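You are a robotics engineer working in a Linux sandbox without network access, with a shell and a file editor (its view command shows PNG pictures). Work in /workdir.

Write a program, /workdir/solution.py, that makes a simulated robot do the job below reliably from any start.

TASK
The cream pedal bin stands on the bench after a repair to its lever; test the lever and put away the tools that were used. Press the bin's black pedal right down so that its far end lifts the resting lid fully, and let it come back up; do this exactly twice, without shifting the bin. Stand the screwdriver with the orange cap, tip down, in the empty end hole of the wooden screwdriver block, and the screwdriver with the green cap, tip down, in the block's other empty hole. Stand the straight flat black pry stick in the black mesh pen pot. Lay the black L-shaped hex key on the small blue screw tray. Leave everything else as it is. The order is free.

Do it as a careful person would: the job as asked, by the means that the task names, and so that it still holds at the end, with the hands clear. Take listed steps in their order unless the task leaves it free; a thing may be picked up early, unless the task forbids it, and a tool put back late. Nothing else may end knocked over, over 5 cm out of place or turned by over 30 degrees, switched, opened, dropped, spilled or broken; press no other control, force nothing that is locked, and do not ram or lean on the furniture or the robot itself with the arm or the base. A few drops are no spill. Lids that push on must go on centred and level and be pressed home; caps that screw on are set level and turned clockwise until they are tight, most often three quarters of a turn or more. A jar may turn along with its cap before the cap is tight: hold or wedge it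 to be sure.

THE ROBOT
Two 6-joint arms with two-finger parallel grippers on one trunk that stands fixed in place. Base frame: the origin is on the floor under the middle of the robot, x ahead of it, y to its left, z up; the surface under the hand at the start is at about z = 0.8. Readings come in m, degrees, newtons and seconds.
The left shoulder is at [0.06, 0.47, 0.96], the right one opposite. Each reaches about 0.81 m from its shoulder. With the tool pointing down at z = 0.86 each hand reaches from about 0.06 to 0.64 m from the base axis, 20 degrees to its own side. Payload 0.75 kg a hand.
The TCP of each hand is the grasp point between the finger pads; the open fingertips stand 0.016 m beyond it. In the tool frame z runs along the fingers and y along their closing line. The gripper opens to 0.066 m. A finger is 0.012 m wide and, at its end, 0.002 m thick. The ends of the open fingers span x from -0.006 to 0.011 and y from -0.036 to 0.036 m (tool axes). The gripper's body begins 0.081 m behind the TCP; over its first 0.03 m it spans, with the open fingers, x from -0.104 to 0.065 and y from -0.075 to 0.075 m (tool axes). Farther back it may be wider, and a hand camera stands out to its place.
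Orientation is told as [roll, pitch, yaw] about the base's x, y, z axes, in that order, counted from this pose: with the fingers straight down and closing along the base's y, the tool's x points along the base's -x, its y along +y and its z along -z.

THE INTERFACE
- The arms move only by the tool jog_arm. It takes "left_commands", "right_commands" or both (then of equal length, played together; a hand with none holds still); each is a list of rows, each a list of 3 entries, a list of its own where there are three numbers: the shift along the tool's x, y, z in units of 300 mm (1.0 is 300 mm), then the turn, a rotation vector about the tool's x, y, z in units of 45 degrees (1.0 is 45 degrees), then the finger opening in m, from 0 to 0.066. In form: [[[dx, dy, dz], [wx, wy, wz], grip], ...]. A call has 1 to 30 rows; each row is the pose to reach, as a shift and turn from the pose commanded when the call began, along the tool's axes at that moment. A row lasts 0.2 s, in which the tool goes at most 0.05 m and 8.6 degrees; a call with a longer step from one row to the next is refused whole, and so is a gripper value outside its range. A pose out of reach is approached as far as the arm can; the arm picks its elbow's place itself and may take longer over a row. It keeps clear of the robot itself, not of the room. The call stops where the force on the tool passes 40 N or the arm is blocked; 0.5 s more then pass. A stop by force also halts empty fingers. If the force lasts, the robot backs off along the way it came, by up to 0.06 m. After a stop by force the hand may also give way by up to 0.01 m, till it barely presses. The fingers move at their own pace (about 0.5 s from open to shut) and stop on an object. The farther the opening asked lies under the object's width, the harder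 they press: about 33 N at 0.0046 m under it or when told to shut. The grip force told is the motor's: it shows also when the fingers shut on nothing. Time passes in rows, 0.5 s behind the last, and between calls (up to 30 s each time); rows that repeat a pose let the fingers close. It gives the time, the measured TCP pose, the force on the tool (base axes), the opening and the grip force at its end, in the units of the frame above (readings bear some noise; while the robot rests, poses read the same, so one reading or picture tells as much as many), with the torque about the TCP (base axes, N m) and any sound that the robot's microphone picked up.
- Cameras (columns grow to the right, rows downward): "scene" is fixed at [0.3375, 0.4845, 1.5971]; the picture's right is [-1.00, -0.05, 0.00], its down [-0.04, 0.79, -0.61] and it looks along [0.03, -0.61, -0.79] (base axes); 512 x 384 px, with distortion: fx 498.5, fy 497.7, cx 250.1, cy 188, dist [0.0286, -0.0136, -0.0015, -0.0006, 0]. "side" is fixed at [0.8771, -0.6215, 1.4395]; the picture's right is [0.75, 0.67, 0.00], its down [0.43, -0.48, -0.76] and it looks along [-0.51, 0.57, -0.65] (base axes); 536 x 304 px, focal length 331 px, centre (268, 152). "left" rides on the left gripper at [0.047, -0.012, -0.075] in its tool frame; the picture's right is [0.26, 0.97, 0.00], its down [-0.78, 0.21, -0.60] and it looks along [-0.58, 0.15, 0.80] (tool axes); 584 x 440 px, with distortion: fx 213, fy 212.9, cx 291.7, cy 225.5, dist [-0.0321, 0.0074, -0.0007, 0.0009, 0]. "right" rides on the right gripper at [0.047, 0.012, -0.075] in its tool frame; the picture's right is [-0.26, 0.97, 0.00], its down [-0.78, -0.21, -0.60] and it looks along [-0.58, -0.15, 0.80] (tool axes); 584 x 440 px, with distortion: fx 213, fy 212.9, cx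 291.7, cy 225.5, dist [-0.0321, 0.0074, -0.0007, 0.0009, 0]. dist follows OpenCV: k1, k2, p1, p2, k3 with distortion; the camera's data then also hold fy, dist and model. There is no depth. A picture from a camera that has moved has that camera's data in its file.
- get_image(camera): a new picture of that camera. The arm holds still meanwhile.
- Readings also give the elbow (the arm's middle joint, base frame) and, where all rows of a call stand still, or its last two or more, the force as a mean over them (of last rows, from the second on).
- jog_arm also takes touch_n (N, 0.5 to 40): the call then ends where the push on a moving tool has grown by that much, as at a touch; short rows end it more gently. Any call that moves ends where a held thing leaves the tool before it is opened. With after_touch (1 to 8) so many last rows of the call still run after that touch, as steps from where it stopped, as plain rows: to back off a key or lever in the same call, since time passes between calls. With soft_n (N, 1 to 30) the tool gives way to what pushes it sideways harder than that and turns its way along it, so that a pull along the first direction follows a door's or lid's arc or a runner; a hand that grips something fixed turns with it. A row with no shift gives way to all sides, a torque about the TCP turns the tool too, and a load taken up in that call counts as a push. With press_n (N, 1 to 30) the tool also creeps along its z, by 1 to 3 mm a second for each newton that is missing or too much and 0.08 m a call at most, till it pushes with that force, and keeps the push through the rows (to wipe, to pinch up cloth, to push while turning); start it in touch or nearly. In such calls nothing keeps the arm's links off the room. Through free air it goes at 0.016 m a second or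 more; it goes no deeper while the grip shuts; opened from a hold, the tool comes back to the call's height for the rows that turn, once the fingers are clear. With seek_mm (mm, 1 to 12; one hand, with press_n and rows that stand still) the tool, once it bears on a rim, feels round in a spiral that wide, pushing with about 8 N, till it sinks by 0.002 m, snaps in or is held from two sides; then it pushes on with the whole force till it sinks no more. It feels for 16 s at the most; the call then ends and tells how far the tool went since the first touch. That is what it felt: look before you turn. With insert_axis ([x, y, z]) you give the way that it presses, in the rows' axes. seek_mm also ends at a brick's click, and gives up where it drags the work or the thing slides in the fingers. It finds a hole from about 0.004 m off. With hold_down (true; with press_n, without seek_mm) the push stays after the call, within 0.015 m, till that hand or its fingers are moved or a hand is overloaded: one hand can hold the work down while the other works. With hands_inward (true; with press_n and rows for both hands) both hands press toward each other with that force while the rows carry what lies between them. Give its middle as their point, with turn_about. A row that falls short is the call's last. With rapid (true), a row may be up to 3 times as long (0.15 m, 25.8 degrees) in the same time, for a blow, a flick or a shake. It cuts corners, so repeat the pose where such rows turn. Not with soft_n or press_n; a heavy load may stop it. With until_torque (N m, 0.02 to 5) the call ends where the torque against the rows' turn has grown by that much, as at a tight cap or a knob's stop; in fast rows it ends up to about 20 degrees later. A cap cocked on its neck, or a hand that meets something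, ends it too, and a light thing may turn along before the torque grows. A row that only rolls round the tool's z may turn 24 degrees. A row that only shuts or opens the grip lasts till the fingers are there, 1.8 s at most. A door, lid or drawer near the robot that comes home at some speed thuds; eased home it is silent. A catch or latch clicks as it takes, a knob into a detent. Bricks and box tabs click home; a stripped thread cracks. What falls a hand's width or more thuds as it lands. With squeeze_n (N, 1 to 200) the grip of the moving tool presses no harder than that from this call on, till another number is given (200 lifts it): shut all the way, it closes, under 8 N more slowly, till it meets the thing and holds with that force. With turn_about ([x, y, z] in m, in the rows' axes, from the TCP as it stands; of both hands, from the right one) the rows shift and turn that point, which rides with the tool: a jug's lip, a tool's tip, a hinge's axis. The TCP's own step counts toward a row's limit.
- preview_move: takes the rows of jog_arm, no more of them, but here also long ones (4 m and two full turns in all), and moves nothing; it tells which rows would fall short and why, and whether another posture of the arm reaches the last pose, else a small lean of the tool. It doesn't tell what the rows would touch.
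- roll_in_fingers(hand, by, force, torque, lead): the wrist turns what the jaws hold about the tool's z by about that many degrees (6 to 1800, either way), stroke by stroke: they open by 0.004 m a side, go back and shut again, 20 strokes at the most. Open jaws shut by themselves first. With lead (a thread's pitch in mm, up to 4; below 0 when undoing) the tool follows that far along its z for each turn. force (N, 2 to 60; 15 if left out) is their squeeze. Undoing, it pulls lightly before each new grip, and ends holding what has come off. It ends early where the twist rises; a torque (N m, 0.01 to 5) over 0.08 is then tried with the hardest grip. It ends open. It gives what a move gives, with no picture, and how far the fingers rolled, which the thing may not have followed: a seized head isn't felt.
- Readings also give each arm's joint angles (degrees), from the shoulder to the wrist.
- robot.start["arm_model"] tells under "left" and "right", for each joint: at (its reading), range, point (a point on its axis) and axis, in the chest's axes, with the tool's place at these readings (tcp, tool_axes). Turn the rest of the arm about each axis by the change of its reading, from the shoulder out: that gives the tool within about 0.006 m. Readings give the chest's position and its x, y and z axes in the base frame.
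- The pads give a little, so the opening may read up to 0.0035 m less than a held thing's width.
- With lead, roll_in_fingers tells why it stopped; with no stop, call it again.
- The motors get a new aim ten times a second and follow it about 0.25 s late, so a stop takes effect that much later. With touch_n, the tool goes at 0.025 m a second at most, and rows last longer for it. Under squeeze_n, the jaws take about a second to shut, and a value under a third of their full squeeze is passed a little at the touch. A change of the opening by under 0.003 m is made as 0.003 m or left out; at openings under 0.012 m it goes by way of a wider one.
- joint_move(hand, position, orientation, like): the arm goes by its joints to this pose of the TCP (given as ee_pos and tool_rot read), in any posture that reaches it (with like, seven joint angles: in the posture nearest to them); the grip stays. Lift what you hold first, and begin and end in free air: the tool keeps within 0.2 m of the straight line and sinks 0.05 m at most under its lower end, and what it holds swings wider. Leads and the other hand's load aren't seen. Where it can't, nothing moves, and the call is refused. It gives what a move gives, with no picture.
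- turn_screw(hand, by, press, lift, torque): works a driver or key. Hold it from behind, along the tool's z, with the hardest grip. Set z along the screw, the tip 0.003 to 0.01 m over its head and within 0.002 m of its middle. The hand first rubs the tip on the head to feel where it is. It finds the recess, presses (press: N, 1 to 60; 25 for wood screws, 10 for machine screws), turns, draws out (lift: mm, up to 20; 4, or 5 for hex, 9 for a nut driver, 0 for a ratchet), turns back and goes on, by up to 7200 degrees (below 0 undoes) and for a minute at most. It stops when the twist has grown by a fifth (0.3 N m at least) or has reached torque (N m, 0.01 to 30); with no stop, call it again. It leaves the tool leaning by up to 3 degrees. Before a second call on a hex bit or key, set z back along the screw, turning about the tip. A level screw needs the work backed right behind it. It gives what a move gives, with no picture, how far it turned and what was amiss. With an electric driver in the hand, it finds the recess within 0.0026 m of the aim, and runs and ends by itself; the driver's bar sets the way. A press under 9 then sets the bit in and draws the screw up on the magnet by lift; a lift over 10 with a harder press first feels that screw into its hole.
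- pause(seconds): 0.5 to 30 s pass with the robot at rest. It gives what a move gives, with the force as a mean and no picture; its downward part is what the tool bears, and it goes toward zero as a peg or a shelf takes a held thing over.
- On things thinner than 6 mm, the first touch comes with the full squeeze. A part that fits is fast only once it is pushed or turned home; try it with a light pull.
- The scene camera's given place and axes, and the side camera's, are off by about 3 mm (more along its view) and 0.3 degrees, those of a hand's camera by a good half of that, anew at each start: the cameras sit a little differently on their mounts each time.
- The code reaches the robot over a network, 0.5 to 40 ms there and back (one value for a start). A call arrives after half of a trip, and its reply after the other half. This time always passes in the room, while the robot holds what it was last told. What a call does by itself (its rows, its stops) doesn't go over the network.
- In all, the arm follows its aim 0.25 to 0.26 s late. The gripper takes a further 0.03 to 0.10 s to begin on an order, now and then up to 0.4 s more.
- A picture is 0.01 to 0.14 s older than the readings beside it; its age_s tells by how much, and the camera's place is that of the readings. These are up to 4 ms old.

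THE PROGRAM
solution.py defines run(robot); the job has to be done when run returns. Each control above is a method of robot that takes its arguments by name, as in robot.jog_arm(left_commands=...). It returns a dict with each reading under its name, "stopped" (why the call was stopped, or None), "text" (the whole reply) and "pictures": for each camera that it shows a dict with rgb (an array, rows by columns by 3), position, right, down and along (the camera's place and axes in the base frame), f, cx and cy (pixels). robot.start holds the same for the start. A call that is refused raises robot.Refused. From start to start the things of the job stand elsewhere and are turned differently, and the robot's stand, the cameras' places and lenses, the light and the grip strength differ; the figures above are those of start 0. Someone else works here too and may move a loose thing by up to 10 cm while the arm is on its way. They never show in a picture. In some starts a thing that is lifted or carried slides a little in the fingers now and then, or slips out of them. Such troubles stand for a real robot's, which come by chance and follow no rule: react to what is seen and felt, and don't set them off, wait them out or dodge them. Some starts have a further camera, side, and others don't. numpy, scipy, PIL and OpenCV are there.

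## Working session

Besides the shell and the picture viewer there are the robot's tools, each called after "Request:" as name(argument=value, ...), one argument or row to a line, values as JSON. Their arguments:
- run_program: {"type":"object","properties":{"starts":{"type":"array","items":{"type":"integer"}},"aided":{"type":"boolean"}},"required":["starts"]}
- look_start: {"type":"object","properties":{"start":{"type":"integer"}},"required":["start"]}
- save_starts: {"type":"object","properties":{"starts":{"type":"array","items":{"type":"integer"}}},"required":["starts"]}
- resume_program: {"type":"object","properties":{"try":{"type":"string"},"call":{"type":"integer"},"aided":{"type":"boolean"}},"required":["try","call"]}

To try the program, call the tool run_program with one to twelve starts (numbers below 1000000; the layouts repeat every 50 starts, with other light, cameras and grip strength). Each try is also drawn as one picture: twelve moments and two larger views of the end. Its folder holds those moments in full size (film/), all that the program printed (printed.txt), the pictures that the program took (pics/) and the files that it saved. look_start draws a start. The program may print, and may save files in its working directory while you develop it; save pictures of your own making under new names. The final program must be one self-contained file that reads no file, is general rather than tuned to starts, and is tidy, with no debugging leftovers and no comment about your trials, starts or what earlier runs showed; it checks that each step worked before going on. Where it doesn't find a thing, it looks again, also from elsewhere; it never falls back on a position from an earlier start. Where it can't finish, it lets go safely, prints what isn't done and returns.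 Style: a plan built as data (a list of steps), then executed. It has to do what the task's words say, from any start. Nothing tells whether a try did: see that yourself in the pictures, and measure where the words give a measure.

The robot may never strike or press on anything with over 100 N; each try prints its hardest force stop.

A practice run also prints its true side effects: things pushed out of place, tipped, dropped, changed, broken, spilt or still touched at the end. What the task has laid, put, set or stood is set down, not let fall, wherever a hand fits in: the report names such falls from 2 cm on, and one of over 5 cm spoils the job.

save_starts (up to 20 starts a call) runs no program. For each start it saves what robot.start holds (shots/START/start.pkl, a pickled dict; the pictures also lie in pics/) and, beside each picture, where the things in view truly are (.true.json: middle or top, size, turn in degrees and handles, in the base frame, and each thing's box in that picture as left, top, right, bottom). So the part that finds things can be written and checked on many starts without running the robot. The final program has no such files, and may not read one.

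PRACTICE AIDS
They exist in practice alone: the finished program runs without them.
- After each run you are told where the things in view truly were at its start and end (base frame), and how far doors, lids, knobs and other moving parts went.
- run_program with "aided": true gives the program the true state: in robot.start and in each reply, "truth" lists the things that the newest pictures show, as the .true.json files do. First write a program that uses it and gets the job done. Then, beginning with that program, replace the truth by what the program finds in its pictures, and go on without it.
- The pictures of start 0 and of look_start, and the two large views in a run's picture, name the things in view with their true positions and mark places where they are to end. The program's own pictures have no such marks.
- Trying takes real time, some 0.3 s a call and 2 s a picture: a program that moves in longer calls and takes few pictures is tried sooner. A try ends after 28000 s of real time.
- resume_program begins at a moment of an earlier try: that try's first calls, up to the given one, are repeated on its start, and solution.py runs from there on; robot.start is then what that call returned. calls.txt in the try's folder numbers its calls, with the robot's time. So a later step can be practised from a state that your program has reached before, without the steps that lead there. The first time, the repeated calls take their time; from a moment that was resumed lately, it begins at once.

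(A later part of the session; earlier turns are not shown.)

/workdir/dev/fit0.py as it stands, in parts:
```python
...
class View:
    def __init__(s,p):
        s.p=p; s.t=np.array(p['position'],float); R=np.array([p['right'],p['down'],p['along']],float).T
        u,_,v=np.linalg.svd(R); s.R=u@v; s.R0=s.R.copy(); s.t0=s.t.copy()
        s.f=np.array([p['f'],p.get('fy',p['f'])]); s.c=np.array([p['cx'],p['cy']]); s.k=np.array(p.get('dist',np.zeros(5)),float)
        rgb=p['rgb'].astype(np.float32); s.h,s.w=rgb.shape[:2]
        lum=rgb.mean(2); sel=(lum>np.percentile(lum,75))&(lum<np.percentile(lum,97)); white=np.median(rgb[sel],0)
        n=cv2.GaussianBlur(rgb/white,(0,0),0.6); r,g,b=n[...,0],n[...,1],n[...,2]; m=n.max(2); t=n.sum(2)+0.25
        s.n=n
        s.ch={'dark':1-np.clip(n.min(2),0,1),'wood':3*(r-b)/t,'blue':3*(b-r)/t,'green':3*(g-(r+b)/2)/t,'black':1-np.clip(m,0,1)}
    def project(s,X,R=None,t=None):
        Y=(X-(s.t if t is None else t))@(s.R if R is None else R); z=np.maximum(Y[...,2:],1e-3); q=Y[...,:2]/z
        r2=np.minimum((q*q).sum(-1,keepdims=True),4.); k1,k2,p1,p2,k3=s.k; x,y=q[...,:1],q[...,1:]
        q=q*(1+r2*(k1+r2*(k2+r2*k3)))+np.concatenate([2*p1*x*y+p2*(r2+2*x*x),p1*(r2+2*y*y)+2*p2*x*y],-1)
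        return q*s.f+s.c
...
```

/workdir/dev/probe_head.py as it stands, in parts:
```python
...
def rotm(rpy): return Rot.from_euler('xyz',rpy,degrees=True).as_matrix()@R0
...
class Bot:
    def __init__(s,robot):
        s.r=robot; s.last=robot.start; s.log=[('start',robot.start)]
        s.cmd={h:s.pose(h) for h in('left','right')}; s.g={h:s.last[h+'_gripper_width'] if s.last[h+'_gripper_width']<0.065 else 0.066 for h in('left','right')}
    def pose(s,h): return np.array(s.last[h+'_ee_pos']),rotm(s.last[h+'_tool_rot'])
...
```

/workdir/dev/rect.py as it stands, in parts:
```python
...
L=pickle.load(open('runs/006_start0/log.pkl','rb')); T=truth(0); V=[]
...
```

View /workdir/dev/s0.png

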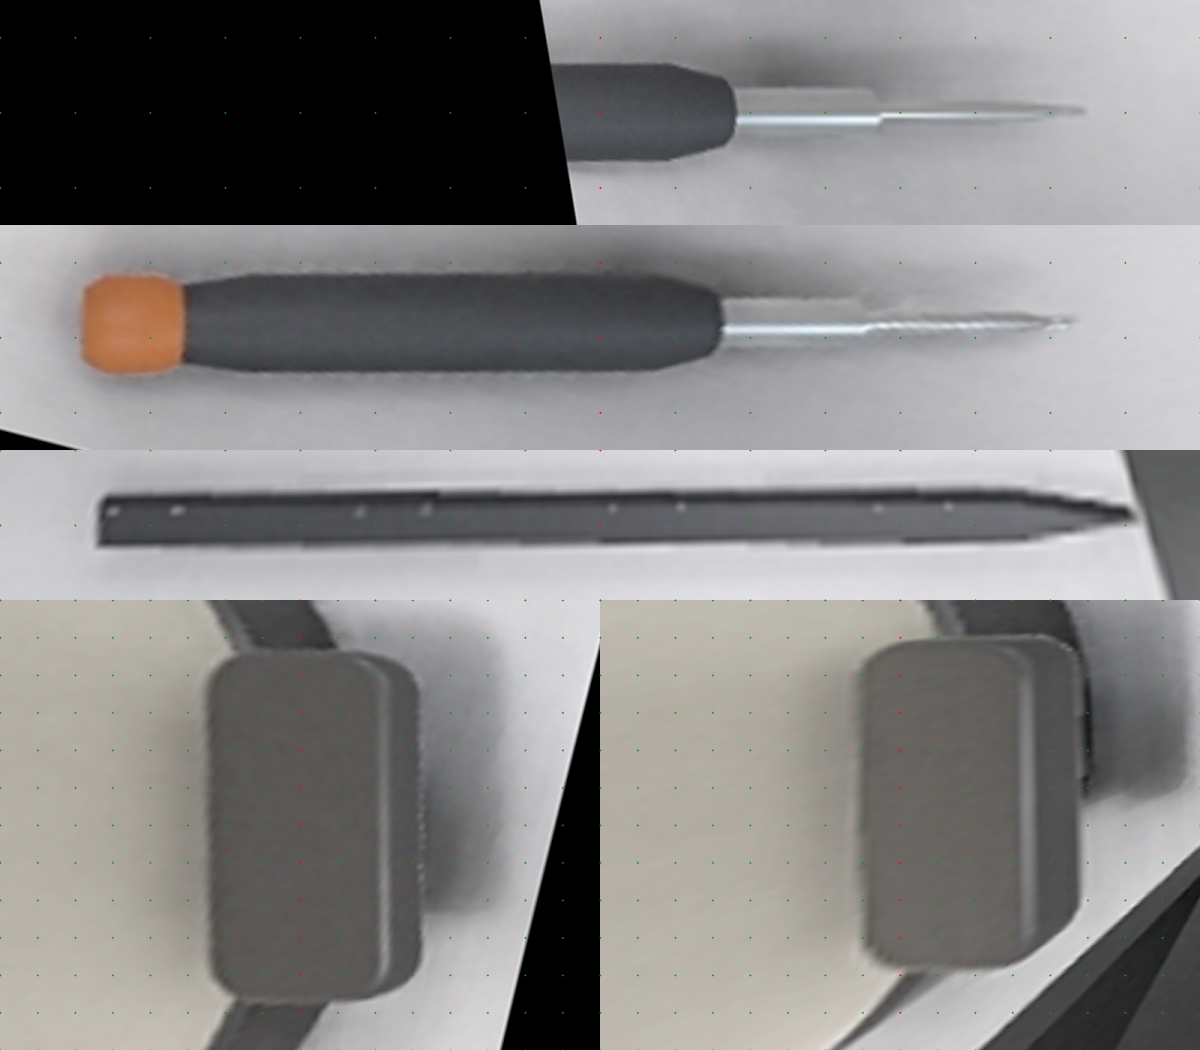

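View /workdir/dev/s1.png

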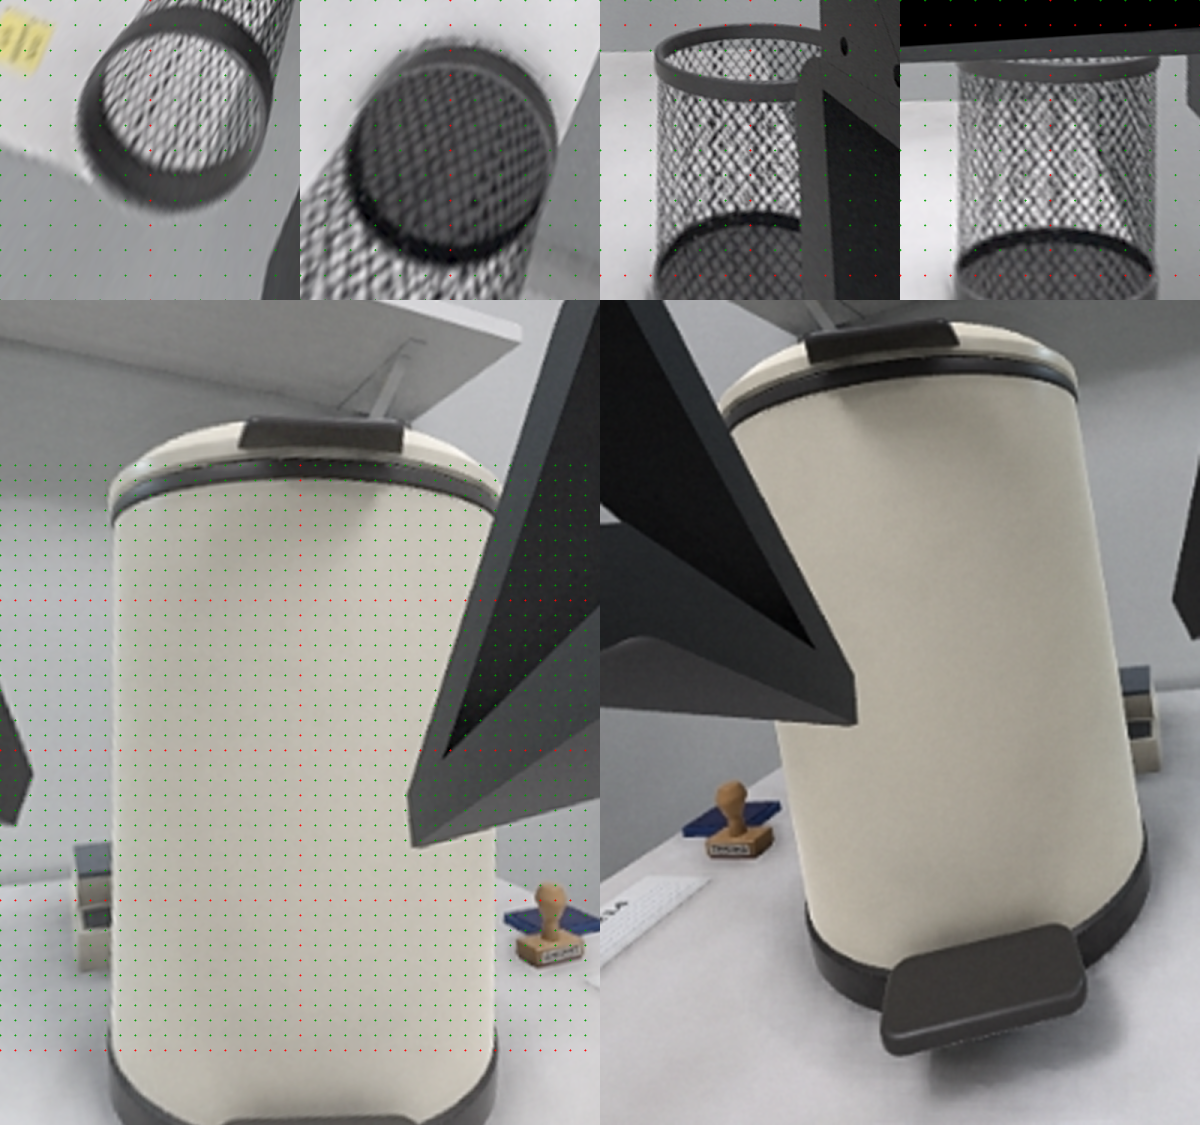

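```bash
cd /workdir; python - <<'E'
import cv2,numpy as np
P='runs/006_start0/pics/'
ims=[]
for n in('040_right','046_right','052_right','054_right','036_left','039_left'):
    im=cv2.imread(P+n+'.png'); im=(255*(im/255.)**0.55).astype(np.uint8)
    if 'right' in n:
      for x in range(0,584,20):
        for y in range(0,440,20): cv2.circle(im,(x,y),1 if x%100==0 and y%100==0 else 0,(0,0,255) if x%100==0 or y%100==0 else (0,255,0),-1)
    ims.append(im)
cv2.imwrite('dev/s0.png',np.vstack([np.hstack(ims[:3]),np.hstack(ims[3:])]))
E
```

```text
(no output)
```

View /workdir/dev/s0.png

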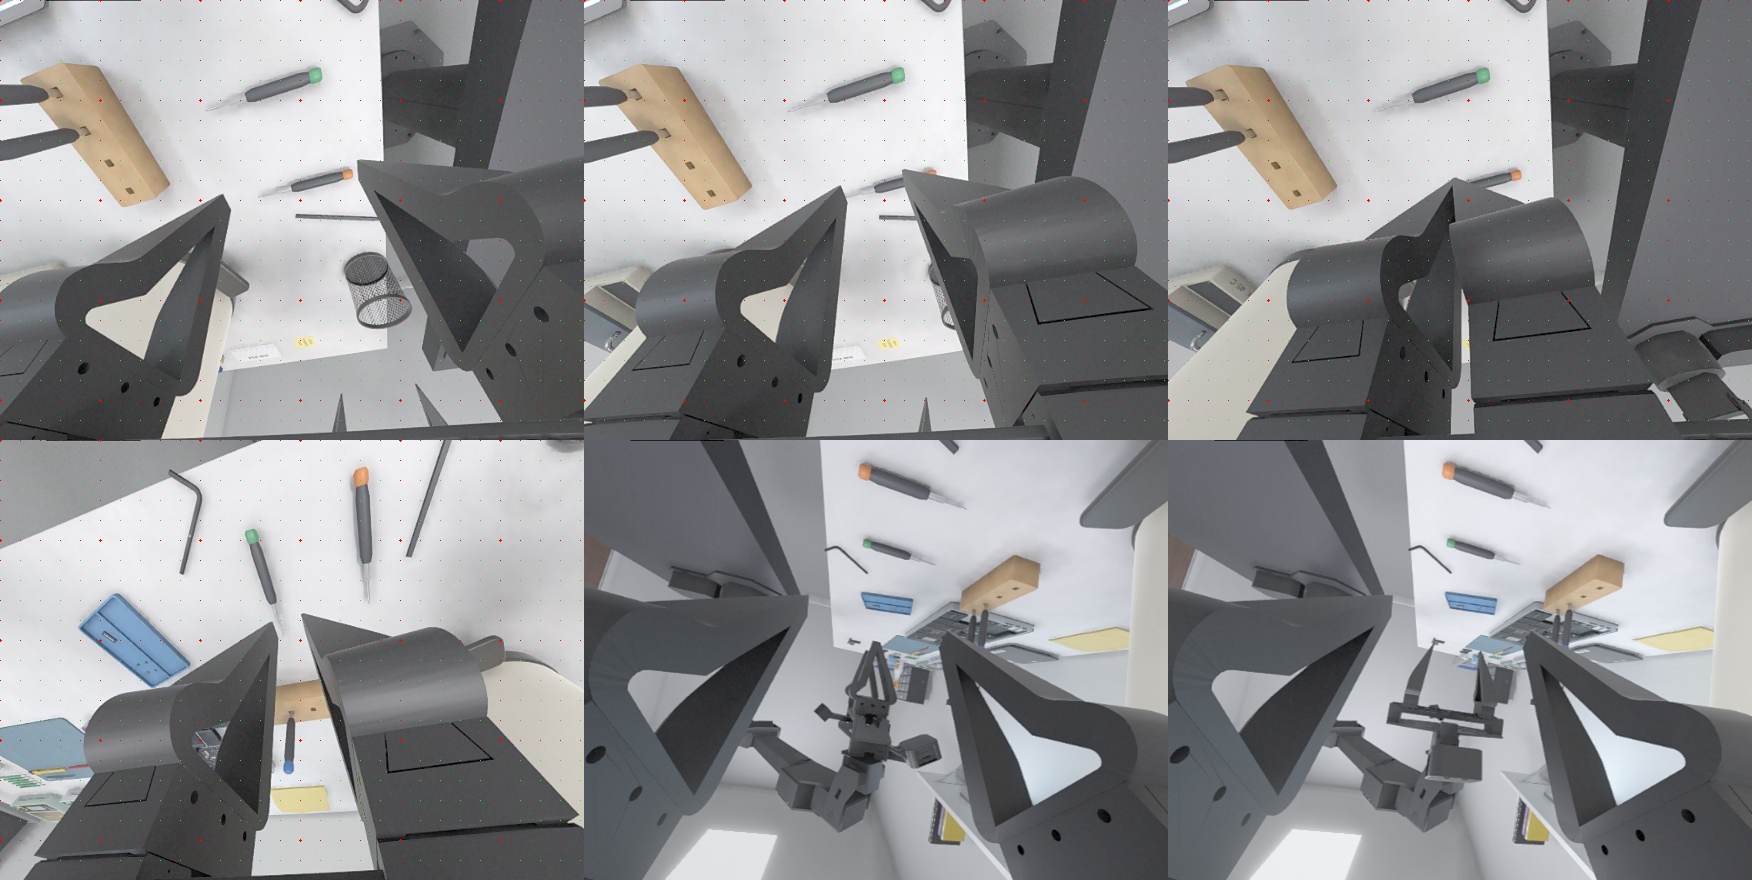

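```bash
cd /workdir; cat > dev/fing.py <<'E'
from rect import *
from scipy.optimize import least_squares
np.set_printoptions(precision=1,suppress=True)
S=L[0][1]; v=View(S['pictures']['right']); Rt=rotm(S['right_tool_rot']); v.t=Rt.T@(v.t-S['right_ee_pos']); v.R=Rt.T@v.R; print(v.t*1000)
pts={'tip+':[(1,66,358,160),(1,30,318,170),(1,14,302,174),(1,0,287,178),(-1,66,222,194),(-1,30,257,186),(-1,14,272,182)],
'tip-':[(1,66,358,178),(-1,66,230,209),(-1,30,262,201),(-1,14,277,198)],
'heel':[(-1,66,190,393),(-1,30,240,388),(-1,14,262,388),(-1,0,287,385),(1,66,460,368)],
'knuckle top out':[(1,30,490,177),(1,14,437,187),(1,0,388,198)],
'knuckle far out':[(1,30,552,245),(1,14,487,262),(1,0,427,280),(-1,0,118,290),(-1,14,84,300),(-1,30,52,308)],
'base out':[(1,14,577,378),(1,0,492,392),(-1,0,77,412),(-1,14,35,415)],
'base in':[(1,14,375,392),(1,0,303,398),(-1,0,195,410),(-1,14,152,410),(-1,30,100,415),(1,30,452,388)],
'knuckle in':[(-1,66,55,305),(-1,30,132,300),(-1,14,170,285),(-1,0,212,275),(1,14,335,260),(1,30,400,245)]}
for k,a in pts.items():
    f=lambda x:np.concatenate([v.project(np.array([x[0],s*(w/2000+x[1]),x[2]]))-[i,j] for s,w,i,j in a]); r=least_squares(f,[0,0.01,0]); print(k,r.x*1000,abs(r.fun).max())
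E
python dev/fing.py; python - <<'E'
import cv2,numpy as np
P='/workdir/runs/006_start0/pics/'
ims=[cv2.resize((255*(cv2.imread(P+n+'.png')[190:400,190:400]/255.)**0.55).astype(np.uint8)[::-1,::-1],None,fx=2.8,fy=2.8,interpolation=cv2.INTER_CUBIC) for n in('036_left','039_left','051_left')]
cv2.imwrite('/workdir/dev/s0.png',np.hstack(ims))
E
```

```text
[ 47.   12.1 -75.7]
tip+ [ 8.3 -0.4 15.2] 1.9025401962201158
tip- [-0.3 -0.4 15.2] 3.197522534991947
heel [-25.5   7.9 -54. ] 6.630057558062447
knuckle top out [ 27.   22.9 -46. ] 1.7727046573403982
knuckle far out [ 22.9  23.9 -56.2] 21.081534054429085
base out [ 19.3  24.2 -69.1] 6.60517632115932
base in [ 19.    6.3 -68.9] 5.927203278399986
knuckle in [ 24.9   6.1 -54.6] 6.52590183637335
```

View /workdir/dev/s0.png

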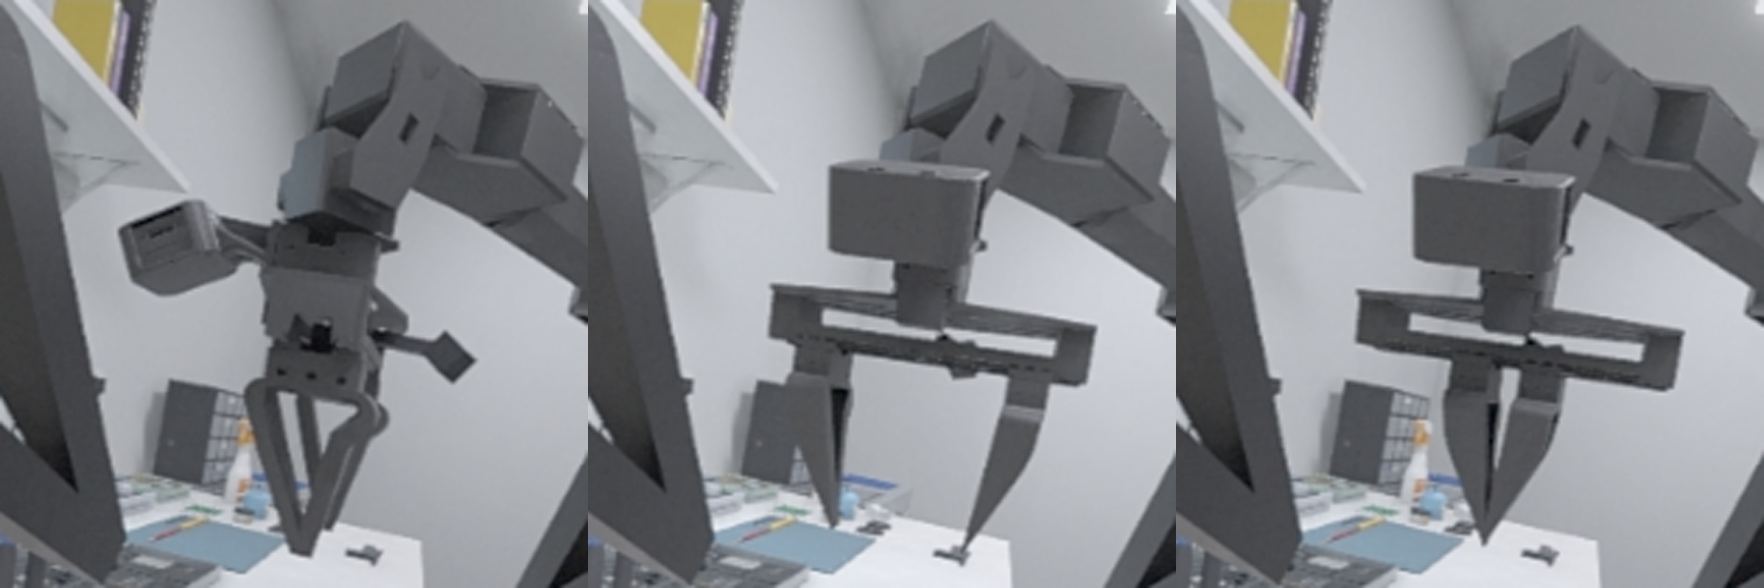

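```bash
mkdir -p /workdir/dev/src; cd /workdir/dev/src; cat > a_geometry.py <<'E'
"""Test the lever of a pedal bin and put away the tools that were used.

The job is the list PLAN at the end of this file.  Every picture is matched against the
outlines of the things on the bench; one Kalman filter keeps their poses together with the
errors of the joint readings and of the camera mounts.  Moves are planned against that
estimate and closed on the joint readings.  Lengths are in metres, angles in radians.
"""
import itertools
from dataclasses import dataclass, field

import cv2
import numpy as np
from scipy.spatial.transform import Rotation

DEG = np.pi / 180
X, Y, Z = np.eye(3)
SIDES = ("left", "right")
BENCH = 0.8                                  # height of the bench top
WORK_AREA = ((0.15, -0.65), (0.80, 0.65))    # corners of the part of it that is searched


class Trouble(Exception):
    """A step did not work as planned."""


# ---------------------------------------------------------------- poses (4 x 4 matrices)

def unit(v):
    return v / np.maximum(np.linalg.norm(v, axis=-1, keepdims=True), 1e-12)


def shift(*offset):
    pose = np.eye(4)
    pose[:3, 3] = np.hstack(offset)
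    return pose


def turn(vector):
    pose = np.eye(4)
    pose[:3, :3] = cv2.Rodrigues(np.asarray(vector, float))[0]
    return pose


def aimed(place, along, x_hint):
    """The pose at a place whose z lies along a direction and whose x is nearest to a hint."""
    pose = shift(place)
    z = unit(np.asarray(along, float))
    y = unit(np.cross(z, x_hint))
    pose[:3, :3] = np.column_stack([np.cross(y, z), y, z])
    return pose


def inverse(pose):
    return np.linalg.inv(pose)


def carry(pose, points):
    return np.asarray(points) @ pose[:3, :3].T + pose[:3, 3]


def rotation_vector(pose):
    return Rotation.from_matrix(pose[:3, :3]).as_rotvec()


def heading(azimuth, elevation=0.0):
    return np.array([np.cos(azimuth) * np.cos(elevation),
                     np.sin(azimuth) * np.cos(elevation), np.sin(elevation)])


def line(start, end, count):
    return np.linspace(np.array(start, float), np.array(end, float), count)


def circle(radius, height, count=8):
    return np.array([radius * heading(2 * np.pi * k / count) + height * Z for k in range(count)])


# ---------------------------------------------------------------- the robot's build

SHOULDER = {"left": np.array([0.06, 0.47, 0.96]), "right": np.array([0.06, -0.47, 0.96])}
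UPPER_ARM, UPPER_ARM_KINK = np.hypot(0.3, 0.05955), np.arctan2(0.05955, 0.3)
FOREARM, HAND = 0.3, 0.1997
JOINT_LOW = np.array([-120, -95, 25, -160, 15, -162]) * DEG     # the wrist always stays bent
JOINT_HIGH = np.array([120, 62, 165, 160, 118, 162]) * DEG
OPEN = 0.066
FINGERTIP = np.array([0.004, 0.0, 0.0155])                      # in the tool frame
# Convex pieces of one finger: x, distance outside the opening, z in the tool frame.
FINGER = (np.array([[0.009, 0, 0.016], [-0.001, 0, 0.016], [0.009, 0.002, 0.016],
                    [-0.001, 0.002, 0.016], [0.022, 0.005, -0.042], [0.022, 0.023, -0.042],
                    [-0.027, 0.006, -0.054], [-0.027, 0.024, -0.054]]),
          np.array([[x, y, z] for y in (0.005, 0.025) for x, z in
                    ((0.024, -0.040), (0.029, -0.047), (0.027, -0.056), (0.019, -0.085),
                     (-0.02, -0.09), (-0.027, -0.054))]))
# Balls (x, y, z, radius) that cover one finger, and the rest of the hand.
FINGER_BALLS = np.array(
    [[x, 0.001 + 0.17 * back, 0.0135 - back, 0.0025 + 0.16 * back]
     for back in (0, 0.005, 0.012, 0.021, 0.032, 0.046, 0.062, 0.08)
     for x in np.linspace(0.001 - 0.3 * min(back, 0.06), 0.007 + 0.2 * min(back, 0.06), 3)])
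HAND_BALLS = np.array(
    [[x, y, -0.096, 0.021] for x in (-0.012, 0.01) for y in np.linspace(-0.06, 0.06, 6)]
    + [[0.05, 0.0, -0.079, 0.024], [-0.05, 0, -0.125, 0.022], [-0.08, 0, -0.12, 0.034],
       [0, 0, -0.125, 0.036], [0, 0, -0.16, 0.036], [0, 0, -0.2, 0.038]])


def chain(side, q):
    """The tool's pose for joint angles q, and a point on each joint's axis, and the axes."""
    waist = turn(Z * q[0])
    forearm = waist @ turn(Y * (q[1] + q[2]))
    rolled = forearm @ turn(Z * q[3])
    tool = rolled @ turn(Y * q[4]) @ turn(Z * q[5])
    elbow = SHOULDER[side] + UPPER_ARM * heading(q[0], np.pi / 2 - q[1] - UPPER_ARM_KINK)
    wrist = elbow + FOREARM * forearm[:3, 2]
    tool[:3, 3] = wrist + HAND * tool[:3, 2]
    points = np.array([SHOULDER[side], SHOULDER[side], elbow, wrist, wrist, wrist])
    axes = np.array([Z, waist[:3, 1], waist[:3, 1], forearm[:3, 2], rolled[:3, 1], tool[:3, 2]])
    return tool, points, axes


def joints_for(side, tool):
    """The joint angles for a tool pose, with the elbow up; they may lie beyond the limits."""
    wrist = carry(tool, -HAND * Z) - SHOULDER[side]
    far = np.linalg.norm(wrist)
    waist, lean = np.arctan2(wrist[1], wrist[0]), np.arccos(wrist[2] / far)
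    upper, lower = (np.arccos(np.clip((a * a + far * far - b * b) / (2 * a * far), -1, 1))
                    for a, b in ((UPPER_ARM, FOREARM), (FOREARM, UPPER_ARM)))
    rest = inverse(turn(Z * waist) @ turn(Y * (lean + lower))) @ tool
    return np.array([waist, lean - upper - UPPER_ARM_KINK, upper + lower + UPPER_ARM_KINK,
                     np.arctan2(rest[1, 2], rest[0, 2]), np.arccos(np.clip(rest[2, 2], -1, 1)),
                     np.arctan2(rest[2, 1], -rest[2, 0])])


def joint_room(q):
    """How far the joints are from their nearest limit; below zero beyond it."""
    return min((q - JOINT_LOW).min(), (JOINT_HIGH - q).min())


def arm_balls(side, q, opening):
    """Balls that cover an arm in a posture: first the fingers, then the hand, then the links."""
    tool, points, _ = chain(side, q)
    finger = FINGER_BALLS + [0, opening / 2, 0, 0]
    hand = np.vstack([finger, finger * [1, -1, 1, 1], HAND_BALLS])
    hand[:, :3] = carry(tool, hand[:, :3])
    links = np.vstack([line(points[3], points[2], 8)[1:], line(points[2], points[1], 6)[1:-1]])
    return np.vstack([hand, np.column_stack([links, np.full(len(links), 0.048)])])

E
cat > b_shapes.py <<'E'

# ---------------------------------------------------------------- what the things look like

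# Mixes of red, green and blue in which a thing stands out from its surroundings by about 1.
TINTS = {name: np.array(mix, np.float32) for name, mix in {
    "black": (-0.6, -0.6, -0.6), "pale": (0.6, 0.6, 0.6), "hole": (-2.5, -1, 0),
    "blue": (-3, 0, 3), "wood": (2.6, 0, -2.6), "cream": (6, 3, -9), "yellow": (1, 1, -2),
    "green": (-2.5, 4, -1.5), "orange": (2.5, -2.5, 0)}.items()}


class Part:
    """A convex prism with rounded corners; each level is a height and an inset of the walls."""

    def __init__(self, tint, length, width, levels, rounding=None, at=np.eye(4), solid=True):
        self.tint, self.at, self.solid = tint, at, solid
        self.rounding = width / 2 if rounding is None else rounding
        self.core = np.array([length, width]) / 2 - self.rounding
        levels = [level if isinstance(level, tuple) else (level, 0.0) for level in levels]
        self.bottom, self.top = levels[0][0], levels[-1][0]
        rays = circle(1, 0, 48 if self.rounding > 0.02 else 16) @ turn(Z * 0.01)[:3, :3]
        corners = np.sign(rays) * [*self.core, 0]
        self.corners = carry(at, np.vstack([corners + rays * (self.rounding - inset) + height * Z
                                            for height, inset in levels]))

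    def distance(self, points):
        """Signed distance from points that are given in the prism's own frame."""
        beyond = np.maximum(np.abs(points[..., :2]) - self.core, 0)
        across = np.hypot(beyond[..., 0], beyond[..., 1]) - self.rounding
        along = np.maximum(self.bottom - points[..., 2], points[..., 2] - self.top)
        inside = np.minimum(np.maximum(across, along), 0)
        return np.hypot(np.maximum(across, 0), np.maximum(along, 0)) + inside


@dataclass
class Shape:
    """A thing's parts, and how it is searched for.

    Each probe names a tint, points that show it and points beside them that don't.  The first
    probe holds however the thing is turned.
    """
    parts: list
    probes: list
    rests: tuple = (shift(0, 0, BENCH),)     # the ways it lies on the bench
    detail: float = 0.004                    # the coarsest pixel in which it can be told
    turns: int = 72                          # headings tried in a search
    slack: float = 0.0004                    # how far its true outline may be from the parts'


def spot(tint, radius, height=0.0):
    return tint, height * Z, circle(radius, height)


def stripe(tint, start, end, count, beside):
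    points = line(start, end, count)
    return tint, np.vstack([points, points]), np.vstack([points + beside, points - beside])


def ends(tint, inside, outside):
    return tint, np.array(inside, float), np.array(outside, float)


ALONG_X = turn(Y * np.pi / 2)                # lays a prism's axis along x
DRIVER_TIP = np.array([0.128, 0, 0])         # from the middle of the cap
STICK_END = np.array([0.071, 0, 0])
HOLES = [np.array([x, 0, 0.042]) for x in (-0.054, -0.018, 0.018, 0.054)]   # the empty end first
HOLE_DEPTH = 0.037
POT_RADIUS, POT_HEIGHT, POT_FLOOR = 0.04, 0.098, 0.004
TRAY_FLOOR = 0.003
PEDAL_TOP, PEDAL_TRAVEL = 0.044, 0.026
BIN_AXIS = shift(0.149, 0, 0)                # from the middle of the pedal


def driver_shape(cap):
    cap_levels = [(-0.007, 0.0022), -0.004, 0.003, (0.0065, 0.001)]
    handle_levels = [(0.0065, 0.0012), 0.016, 0.070, (0.0785, 0.0023), (0.0795, 0.0035)]
    return Shape(
        [Part(cap, 0.0134, 0.0134, cap_levels, at=ALONG_X),
         Part("black", 0.0134, 0.0134, handle_levels, at=ALONG_X),
         Part(None, 0.006, 0.006, [0.0795, DRIVER_TIP[0]], at=ALONG_X)],
        [spot(cap, 0.017), stripe("black", 0.06 * X, 0.07 * X, 2, 0.014 * Y),
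         stripe("black", 0.02 * X, 0.05 * X, 4, 0.014 * Y), ends("black", [0.07 * X], [0.1 * X])],
        rests=(shift(0, 0, BENCH + 0.0068),), detail=0.003)


SHAPES = {
    "screw tray": Shape(
        [Part("blue", 0.14, 0.1, [(0, 0.0005), 0.009], 0.006)],
        [spot("blue", 0.105, 0.005),
         ends("blue", [(x, y * 0.04, 0.005) for x in (-0.055, 0, 0.055) for y in (-1, 1)],
              [(x, y * 0.061, 0.005) for x in (-0.055, 0, 0.055) for y in (-1, 1)]),
         ends("blue", [(x * 0.058, y, 0.005) for y in (-0.035, 0, 0.035) for x in (-1, 1)],
              [(x * 0.083, y, 0.005) for y in (-0.035, 0, 0.035) for x in (-1, 1)])],
        detail=0.007, turns=36),
    "block": Shape(
        [Part("wood", 0.144, 0.052, [(0, 0.001), 0.001, 0.041, (0.042, 0.001)], 0.002)]
        + [Part("hole", 0.008, 0.008, [0.0002], 0.0002, shift(hole), False) for hole in HOLES[:2]],
        [spot("wood", 0.12, 0.03),
         ends("wood", [(x, y * 0.018, 0.042) for x in (-0.06, -0.03, 0, 0.06) for y in (-1, 1)],
              [(x, y * 0.075, 0.021) for x in (-0.06, -0.03, 0, 0.06) for y in (-1, 1)]),
         stripe("hole", HOLES[0], HOLES[1], 2, 0.013 * Y),
         ends("black", [hole + z * Z for hole in HOLES[2:] for z in (0.03, 0.05, 0.07)],
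              [(-0.036, 0, 0.042)])],
        detail=0.003, slack=0.0006),
    "orange driver": driver_shape("orange"),
    "green driver": driver_shape("green"),
    "pen pot": Shape(
        [Part("black", 0.08, 0.08, [0, 0.007], solid=False),
         Part("black", 0.08, 0.08, [0.092, POT_HEIGHT], solid=False),
         Part(None, 0.08, 0.08, [0, POT_HEIGHT])],
        [spot("black", 0.075),
         ends("black", circle(0.028, 0.003, 12), circle(0.052, 0.003, 12)),
         ends("black", circle(0.039, 0.095, 16), circle(0.052, 0.095, 16))],
        turns=1, slack=0.001),
    "bin": Shape(
        [Part("black", 0.048, 0.09, [0.034, 0.042, (PEDAL_TOP, 0.001)], 0.011),
         Part("black", 0.256, 0.256, [0, 0.025], at=BIN_AXIS),
         Part("pale", 0.25, 0.25, [0.026, 0.333], at=BIN_AXIS),
         Part(None, 0.252, 0.252, [0.333, 0.38], at=BIN_AXIS),
         Part(None, 0.03, 0.075, [0.345, 0.36], 0.002, shift(0.024, 0, 0))],
        [spot("black", 0.07, PEDAL_TOP),
         ends("cream", carry(BIN_AXIS, [0.125 * heading(a) + z * Z for a in (2.7, np.pi, 3.6)
                                        for z in (0.09, 0.14)]), [PEDAL_TOP * Z]),
         ends("black", [(x, y, PEDAL_TOP) for x in (-0.016, 0.016) for y in (-0.036, 0, 0.036)],
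              [(0.024, 0, 0.1)]),
         ends("black", [(-0.012, y, 0.04) for y in (-0.036, 0.036, -0.03, 0.03)],
              [(-0.025, -0.062, 0.04), (-0.025, 0.062, 0.04), (-0.045, -0.03, 0.04),
               (-0.045, 0.03, 0.04)])],
        detail=0.005, slack=0.0015),
    "hex key": Shape(
        [Part("black", 0.0054, 0.0054, [-0.0475, 0.04], at=ALONG_X),
         Part("black", 0.0054, 0.0054, [0.005, 0.0332], at=aimed(0.0447 * X, Y, X))],
        [spot("black", 0.011), stripe("black", -0.04 * X, -0.03 * X, 2, 0.008 * Y),
         stripe("black", -0.02 * X, 0.03 * X, 5, 0.008 * Y),
         stripe("black", (0.0447, 0.012, 0), (0.0447, 0.027, 0), 3, 0.008 * X),
         ends("black", [-0.04 * X, 0.036 * X], [-0.058 * X, 0.056 * X])],
        rests=(shift(0, 0, BENCH + 0.0025), shift(0, 0, BENCH + 0.0025) @ turn(X * np.pi)),
        detail=0.0027, turns=90),
    "pry stick": Shape(
        [Part("black", 0.004, 0.0063, [(-0.069, 0.001), -0.06, 0.06, (0.069, 0.001)], 0.0012,
              ALONG_X)],
        [spot("black", 0.012), stripe("black", -0.06 * X, -0.045 * X, 3, 0.008 * Y),
         stripe("black", 0.045 * X, 0.06 * X, 3, 0.008 * Y),
         stripe("black", -0.035 * X, 0.035 * X, 7, 0.008 * Y),
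         ends("black", [-0.058 * X, 0.058 * X], [-0.079 * X, 0.079 * X])],
        rests=(shift(0, 0, BENCH + 0.002),), detail=0.0027, turns=120, slack=0.0012),
    "blue driver": driver_shape("blue"),
    "yellow driver": driver_shape("yellow"),
}
STANDING = {"blue driver": 2, "yellow driver": 3}       # the holes that are taken


def stood_in(hole):
    """The pose, in the block's frame, of a screwdriver that stands in a hole."""
    return shift(HOLES[hole] - HOLE_DEPTH * Z) @ ALONG_X @ shift(-DRIVER_TIP)

E
cat > c_world.py <<'E'

# ---------------------------------------------------------------- the estimate of the world

def spread(tilt, spin, across, up):
    """Standard deviations of a pose's turn and shift, with z as the upright."""
    return np.array([tilt * DEG, tilt * DEG, spin * DEG, across, across, up])


class Belief:
    """Mean and covariance of all the small corrections that the pictures tell."""

    def __init__(self):
        self.mean, self.cov = np.zeros(0), np.zeros((0, 0))

    def add(self, deviations):
        count = len(deviations)
        columns = np.arange(count) + len(self.mean)
        self.mean, self.cov = np.pad(self.mean, (0, count)), np.pad(self.cov, (0, count))
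        self.fade(columns, 0.0, deviations)
        return columns

    def fade(self, columns, kept, deviations):
        """Keep only a share of what is known about some corrections."""
        self.mean[columns] *= kept
        self.cov[columns] *= kept
        self.cov[:, columns] *= kept
        self.cov[columns, columns] += (1 - kept ** 2) * np.square(deviations)


class Body:
    """A thing or a camera: its pose is estimated in a parent's frame or in the base frame."""

    def __init__(self, belief, name, shape=None):
        self.belief, self.name, self.shape = belief, name, shape
        self.columns = belief.add(np.zeros(6))
        self.parent = self.base = None

    def put(self, base, deviations, parent=None):
        self.parent, self.base = parent, base
        self.belief.fade(self.columns, 0.0, deviations)

    def local_pose(self):
        correction = self.belief.mean[self.columns]
        pose = turn(correction[:3]) @ self.base
        pose[:3, 3] = self.base[:3, 3] + correction[3:]
        return pose

    def pose(self):
        return self.parent.pose() @ self.local_pose() if self.parent else self.local_pose()

    def twists(self):
        """The body's turn and shift (about the base's origin) for each correction."""
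        twists = self.parent.twists() if self.parent else np.zeros((6, len(self.belief.mean)))
        axes = self.parent.pose()[:3, :3] if self.parent else np.eye(3)
        twists[:3, self.columns[:3]] = twists[3:, self.columns[3:]] = axes
        twists[3:, self.columns[:3]] = np.cross(self.pose()[:3, 3], axes.T).T
        return twists

    def distance(self, points, without=None):
        pose = self.pose()
        return np.min([part.distance(carry(inverse(pose @ part.at), points))
                       for part in self.shape.parts if part.solid and part is not without]
                      + [np.ones(np.shape(points)[:-1])], axis=0)


class Hand:
    """An arm's readings, and their errors: a lasting one and one that changes with posture."""
    LASTING = np.array([2, 2, 2, 2.5, 2.5, 2.5]) * DEG
    CHANGING = np.array([0.08, 0.15, 0.15, 0.25, 0.25, 0.25]) * DEG

    def __init__(self, belief, side):
        self.belief, self.side = belief, side
        self.lasting, self.changing = belief.add(self.LASTING), belief.add(self.CHANGING)
        self.read = self.opening = None

    def note(self, reply):
        tool = shift(reply[self.side + "_ee_pos"])
        rolled = Rotation.from_euler("xyz", reply[self.side + "_tool_rot"], degrees=True)
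        tool[:3, :3] = rolled.as_matrix() @ np.diag([-1, 1, -1])
        read = joints_for(self.side, tool)
        if self.read is not None:
            moved = np.abs(read - self.read).max()
            self.belief.fade(self.changing, np.exp(-moved / 0.8), self.CHANGING)
        self.read, self.opening = read, reply[self.side + "_gripper_width"]

    def error(self):
        return self.belief.mean[self.lasting] + self.belief.mean[self.changing]

    def joints(self):
        return self.read + self.error()

    def pose(self):
        return chain(self.side, self.joints())[0]

    def twists(self):
        _, points, axes = chain(self.side, self.joints())
        twists = np.zeros((6, len(self.belief.mean)))
        twists[:, self.lasting] = np.vstack([axes.T, np.cross(points, axes).T])
        twists[:, self.changing] = twists[:, self.lasting]
        return twists

    def balls(self):
        return arm_balls(self.side, self.joints(), self.opening)


def ball_distance(points, balls):
    squares = (np.square(points).sum(-1)[..., None] + np.square(balls[:, :3]).sum(1)
               - 2 * points @ balls[:, :3].T)
    return (np.sqrt(np.maximum(squares, 0)) - balls[:, 3]).min(-1)


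def camera_pose(picture):
    return aimed(picture["position"], picture["along"], picture["right"])


class View:
    """A picture without lens distortion, scaled so that the bench is white."""

    def __init__(self, picture, camera):
        self.camera = camera
        self.focal = np.array([picture["f"], picture.get("fy", picture["f"])])
        self.centre = np.array([picture["cx"], picture["cy"]])
        rgb = picture["rgb"].astype(np.float32)
        light = rgb.mean(2)
        low, high = np.percentile(light, (80, 97))
        rgb /= np.median(rgb[(light >= low) & (light <= high)], 0)
        lens = np.column_stack([np.vstack([np.diag(self.focal), [0, 0]]), [*self.centre, 1]])
        maps = cv2.initUndistortRectifyMap(lens, np.array(picture.get("dist", [0] * 5), float),
                                           None, lens, light.shape[::-1], cv2.CV_32FC1)
        rgb = cv2.GaussianBlur(cv2.remap(rgb, *maps, cv2.INTER_CUBIC), (0, 0), 0.55)
        self.tints = {name: rgb @ mix for name, mix in TINTS.items()}
        free = cv2.remap(np.ones(light.shape, np.float32), *maps, cv2.INTER_NEAREST)
        free = cv2.erode(free, np.ones((7, 7)), borderValue=0)
        if camera.parent:
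            self.mask_fingers(free, camera.parent.opening)
        self.free = free

    def mask_fingers(self, free, opening):
        for piece, mirror in itertools.product(FINGER, (1, -1)):
            corners = carry(self.camera.parent.pose(), (piece + opening / 2 * Y) * [1, mirror, 1])
            hull = cv2.convexHull(self.project(corners)[0].astype(np.int32))
            cv2.fillConvexPoly(free, hull, 0)
            cv2.polylines(free, [hull], True, 0, 13)
        if self.camera.parent:
            free[-30:] = 0

    def project(self, points):
        """Pixels and depths of points."""
        seen = carry(inverse(self.camera.pose()), points)
        depth = np.maximum(seen[..., 2], 0.002)
        return seen[..., :2] / depth[..., None] * self.focal + self.centre, depth

    def slopes(self, points):
        """How the pixels of points move with a turn and shift of the points."""
        pixels, depth = self.project(points)
        axes = self.camera.pose()[:3, :3].T
        moves = (self.focal[:, None] * axes[:2] - (pixels - self.centre)[..., None] * axes[2])
        moves /= depth[:, None, None]
        return np.concatenate([np.cross(points[:, None], moves), moves], -1)

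    @staticmethod
    def lookup(image, pixels):
        flat = np.clip(pixels.reshape(-1, 2), -9, 9999).astype(np.float32)
        padded = np.pad(flat, ((0, 1024 - len(flat) % 1024), (0, 0))).reshape(-1, 1024, 2)
        values = cv2.remap(image, padded, None, cv2.INTER_LINEAR)
        return values.ravel()[:len(flat)].reshape(pixels.shape[:-1])

    def shows(self, pixels):
        return self.lookup(self.free, pixels) > 0.5

    def pixel_size(self, points):
        """About how much one pixel covers at these points."""
        return self.project(points)[1] / self.focal[0]

    def outline(self, corners):
        """Points on the outline of a convex solid, and their outward normals in the picture."""
        pixels, depth = self.project(corners)
        pixels, corners = pixels[depth > 0.01], corners[depth > 0.01]
        if len(corners) < 8:
            return np.zeros((0, 3)), np.zeros((0, 2))
        start = cv2.convexHull(pixels.astype(np.float32), returnPoints=False).ravel()
        end = np.roll(start, -1)
        edges = pixels[end] - pixels[start]
        lengths, along = np.linalg.norm(edges, axis=1), unit(edges)
        bends = np.arccos(np.clip((along * np.roll(along, 1, 0)).sum(1), -1, 1))
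        shares = lengths / lengths.sum() + 0.02 * (bends + np.roll(bends, -1))
        count = int(np.clip(lengths.sum() / 4, 10, 60))
        places = np.interp((np.arange(count) + 0.5) / count * shares.sum(),
                           np.r_[0, np.cumsum(shares)], np.arange(len(start) + 1))
        edge, part = places.astype(int), places[:, None] % 1
        points = corners[start[edge]] * (1 - part) + corners[end[edge]] * part
        return points, along[edge][:, ::-1] * [1, -1]


@dataclass
class Outline:
    """The points of a thing's outline that a view should show."""
    points: np.ndarray       # in the thing's frame
    normals: np.ndarray
    tints: np.ndarray
    shares: np.ndarray       # of their parts' outlines
    visible: float           # the share of the whole outline that they make up

    def values(self, view, pixels):
        """Each point's own tint at the pixels that are given for it."""
        values = np.zeros(pixels.shape[:-1])
        for tint in set(self.tints):
            values[self.tints == tint] = view.lookup(view.tints[tint], pixels[self.tints == tint])
        return values

    def edges(self, view, pixels, span):
        """How far out from each pixel the best edge lies, and whether there is one."""
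        steps = np.arange(-span - 1.5, span + 1.6, 0.5)
        profile = self.values(view, pixels[:, None] + steps[:, None] * self.normals[:, None])
        drop, steps = profile[:, :-4] - profile[:, 4:], steps[2:-2]
        before, at, after = drop[:, :-2], drop[:, 1:-1], drop[:, 2:]
        peaks = np.where((at >= before) & (at > after), at, 0)
        best = np.argmax(peaks * (1 - 0.5 * np.square(steps[1:-1] / span)), 1)
        before, at, after, peak = (a[np.arange(len(best)), best] for a in (before, at, after, peaks))
        fine = 0.25 * (before - after) / np.minimum(before - 2 * at + after, -1e-6)
        return steps[best + 1] + np.clip(fine, -0.5, 0.5), (peak > 0.16) & view.shows(pixels)


class World:
    """The hands, the cameras and the things, as far as the pictures have shown them."""

    def __init__(self):
        self.belief = Belief()
        self.hands = {side: Hand(self.belief, side) for side in SIDES}
        self.things = {name: Body(self.belief, name, shape) for name, shape in SHAPES.items()}
        self.cameras = {}
        self.random = np.random.default_rng(0)

    def note(self, reply):
        for hand in self.hands.values():
            hand.note(reply)

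    def known(self):
        return [thing for thing in self.things.values() if thing.base is not None]

    def view(self, name, picture):
        hand, base = self.hands.get(name), camera_pose(picture)
        if hand:
            base = inverse(chain(name, hand.read)[0]) @ base
        if name not in self.cameras:
            self.cameras[name] = Body(self.belief, name)
            mount = spread(0.2, 0.2, 0.002, 0.002) if hand else spread(0.35, 0.35, 0.005, 0.005)
            self.cameras[name].put(base, mount, hand)
        self.cameras[name].base = base
        return View(picture, self.cameras[name])

    def hidden(self, points, eye, thing, part=None, looker=None):
        """Which points of a thing something hides from an eye on the looker's hand."""
        steps = np.minimum(np.r_[0:0.04:0.003, 0.04:0.16:0.007, 0.16:0.7:0.02],
                           np.linalg.norm(points - eye, axis=1)[:, None] - 0.02)
        rays = points[:, None] + steps[..., None] * unit(eye - points)[:, None]
        blocked = thing.distance(rays, part) < -0.0004
        for other in self.known():
            if other is not thing and other is not thing.parent:
                blocked |= other.distance(rays) < 0.001 + 0.015 * steps
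        for hand in self.hands.values():
            if hand is not looker:
                blocked |= ball_distance(rays, hand.balls()) < 0.002 + 0.015 * steps
        return blocked.any(1)

    def outline(self, view, thing):
        pose, eye, pieces, total = thing.pose(), view.camera.pose()[:3, 3], [], 0
        for part in thing.shape.parts:
            if part.tint:
                points, normals = view.outline(carry(pose, part.corners))
                count, keep = len(points), view.shows(view.project(points)[0])
                own = keep.copy()
                if keep.any():
                    keep[keep] = ~self.hidden(points[keep], eye, thing, part, view.camera.parent)
                total += max(count, 10)
                pieces.append((carry(inverse(pose), points[keep]), normals[keep],
                               np.full(keep.sum(), part.tint), np.full(keep.sum(), 1 / max(count, 1))))
        columns = [np.concatenate(column) for column in zip(*pieces)]
        return Outline(*columns, len(columns[0]) / total)

    def lay_over(self, view, thing, outline):
        """Move the estimate, within its uncertainty, so that the outline lies on the picture."""
        points = carry(thing.pose(), outline.points)
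        pixels, slopes = view.project(points)[0], view.slopes(points)
        twists = thing.twists() - view.camera.twists()
        sizes, axes = np.linalg.eigh(twists @ self.belief.cov @ twists.T)
        sizes = np.sqrt(np.maximum(sizes, 1e-14))
        moves = slopes @ (axes * sizes)
        doubt = np.sqrt(np.square(moves).sum((1, 2)).mean())
        best, reach, count = np.zeros(6), 1.3, int(min(60 * doubt ** 2, 6000)) + 1
        while reach * doubt > 1.5:
            tries = np.vstack([best, best + reach * self.random.normal(size=(count, 6))])
            moved = pixels[:, None] + (moves @ tries.T).transpose(0, 2, 1)
            across = max(1.2, 0.12 * reach * doubt) * outline.normals[:, None]
            contrast = outline.values(view, moved - np.minimum(1, 1.5 / np.linalg.norm(across, axis=-1, keepdims=True)) * across) - outline.values(view, moved + across)
            scores = (np.clip(contrast, -0.3, 0.6) * view.shows(moved)).mean(0)
            best = tries[np.argmax(scores - 0.004 * np.square(tries).sum(1))]
            reach, count = reach / 3, min(count, 600)
        self.belief.mean += self.belief.cov @ twists.T @ axes @ (best / sizes)

    def match(self, view, thing, needed=0.55, least_visible=0.12):
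        """Fit a thing to a view.  Gives the shares of its outline that are visible and found;
        the estimate changes only if enough is found where the thing can be."""
        belief, prior = self.belief, self.belief.mean.copy()
        outline = self.outline(view, thing)
        if outline.visible < least_visible:
            return outline.visible, 0.0
        self.lay_over(view, thing, outline)
        for span, fresh in ((5, True), (4, False), (3, False), (2.5, True), (2, False), (2, False)):
            outline = self.outline(view, thing) if fresh else outline
            if outline.visible < least_visible:
                belief.mean = prior
                return outline.visible, 0.0
            points = carry(thing.pose(), outline.points)
            offsets, found = outline.edges(view, view.project(points)[0], span)
            slopes = np.einsum("ni,nij->nj", outline.normals, view.slopes(points))
            twists = thing.twists() - view.camera.twists()
            noise = np.hypot(0.3, thing.shape.slack / view.pixel_size(points))
            weights = found * 8 * outline.shares / noise ** 2
            weights /= np.square(1 + np.square(offsets / (0.4 * span + noise)))
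            sureness = slopes.T @ (weights[:, None] * slopes)
            doubt = twists @ belief.cov @ twists.T
            gain = np.linalg.inv(np.eye(6) + sureness @ doubt)
            pull = gain @ slopes.T @ (weights * (offsets + slopes @ twists @ (belief.mean - prior)))
            belief.mean = prior + belief.cov @ twists.T @ pull
        share = np.mean(found & (np.abs(offsets) < 0.7 + noise))
        self.debug = (outline, offsets, found, pull @ doubt @ pull, view.pixel_size(points))
        if share < needed or pull @ doubt @ pull > 25:
            belief.mean = prior
            return outline.visible, 0.0
        belief.cov -= belief.cov @ twists.T @ gain @ sureness @ twists @ belief.cov
        belief.cov = (belief.cov + belief.cov.T) / 2
        return outline.visible, share

    def candidates(self, view, shape, area):
        """The few poses on the bench at which a shape's probes fit the view best."""
        def fit(places, rest, headings, probe):
            tint, *sides = probe
            pixels = []
            for side in np.broadcast_arrays(*sides):
                side = carry(rest, side)
                flat = (places[:, :1] + 1j * places[:, 1:]
                        + np.exp(1j * headings)[:, None] * (side[:, 0] + 1j * side[:, 1]))
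                pixels.append(view.project(np.stack(
                    [flat.real, flat.imag, np.broadcast_to(side[:, 2], flat.shape)], -1))[0])
            inside, outside = (view.lookup(view.tints[tint], side) for side in pixels)
            shown = view.shows(pixels[0]) & view.shows(pixels[1])
            return np.where(shown, np.clip((inside - outside) / 0.7, 0, 1), 0.25).mean(1)

        step = 0.0025 if shape.detail <= 0.003 else 0.004
        grid = np.stack(np.meshgrid(*[np.arange(a, b, step) for a, b in zip(*area)]), -1)
        grid = grid.reshape(-1, 2)
        points = np.column_stack([grid, np.full(len(grid), BENCH)])
        grid = grid[(view.pixel_size(points) < shape.detail) & view.shows(view.project(points)[0])]
        scores = fit(grid, shape.rests[0], np.zeros(len(grid)), shape.probes[0])
        best = np.argsort(-scores)[:min(3000, (scores > 0.4).sum())]
        rated = []
        for rest in shape.rests:
            places = np.repeat(grid[best], shape.turns, 0)
            headings = np.tile(np.arange(shape.turns) * 2 * np.pi / shape.turns, len(best))
            total = np.zeros(len(places))
            for probe in shape.probes[1:]:
                scores = fit(places, rest, headings, probe)
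                places, headings, total = (a[scores > 0.3] for a in (places, headings, total + scores))
            rated += [(total[k] / (len(shape.probes) - 1), shift(places[k], 0) @ turn(Z * headings[k]) @ rest)
                      for k in np.argsort(-total)[:200]]
        poses = []
        for score, pose in sorted(rated, key=lambda pair: -pair[0]):
            if score > 0.55 and all(np.linalg.norm(pose - other) > 0.3 or
                                    np.linalg.norm((pose - other)[:3, 3]) > 0.02 for other in poses):
                poses.append(pose)
                self.debug_scores.append(score)
        return poses[:3]

    def search(self, view, thing, area=WORK_AREA):
        """Look for a thing anywhere in an area of the bench."""
        self.debug_scores = []
        before = self.belief.mean.copy(), self.belief.cov.copy(), thing.parent, thing.base
        for pose in self.candidates(view, thing.shape, area):
            thing.put(pose, spread(0.2, 4, 0.004, 0.0003))
            outline = self.outline(view, thing)
            if outline.visible > 0.4:
                thing.put(pose, spread(0.2, 15, 0.05, 0.0003))
                if self.match(view, thing, 0.7, 0.4)[1]:
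                    return True
        self.belief.mean, self.belief.cov, thing.parent, thing.base = before
        return False

E
```

```text
(no output)
```

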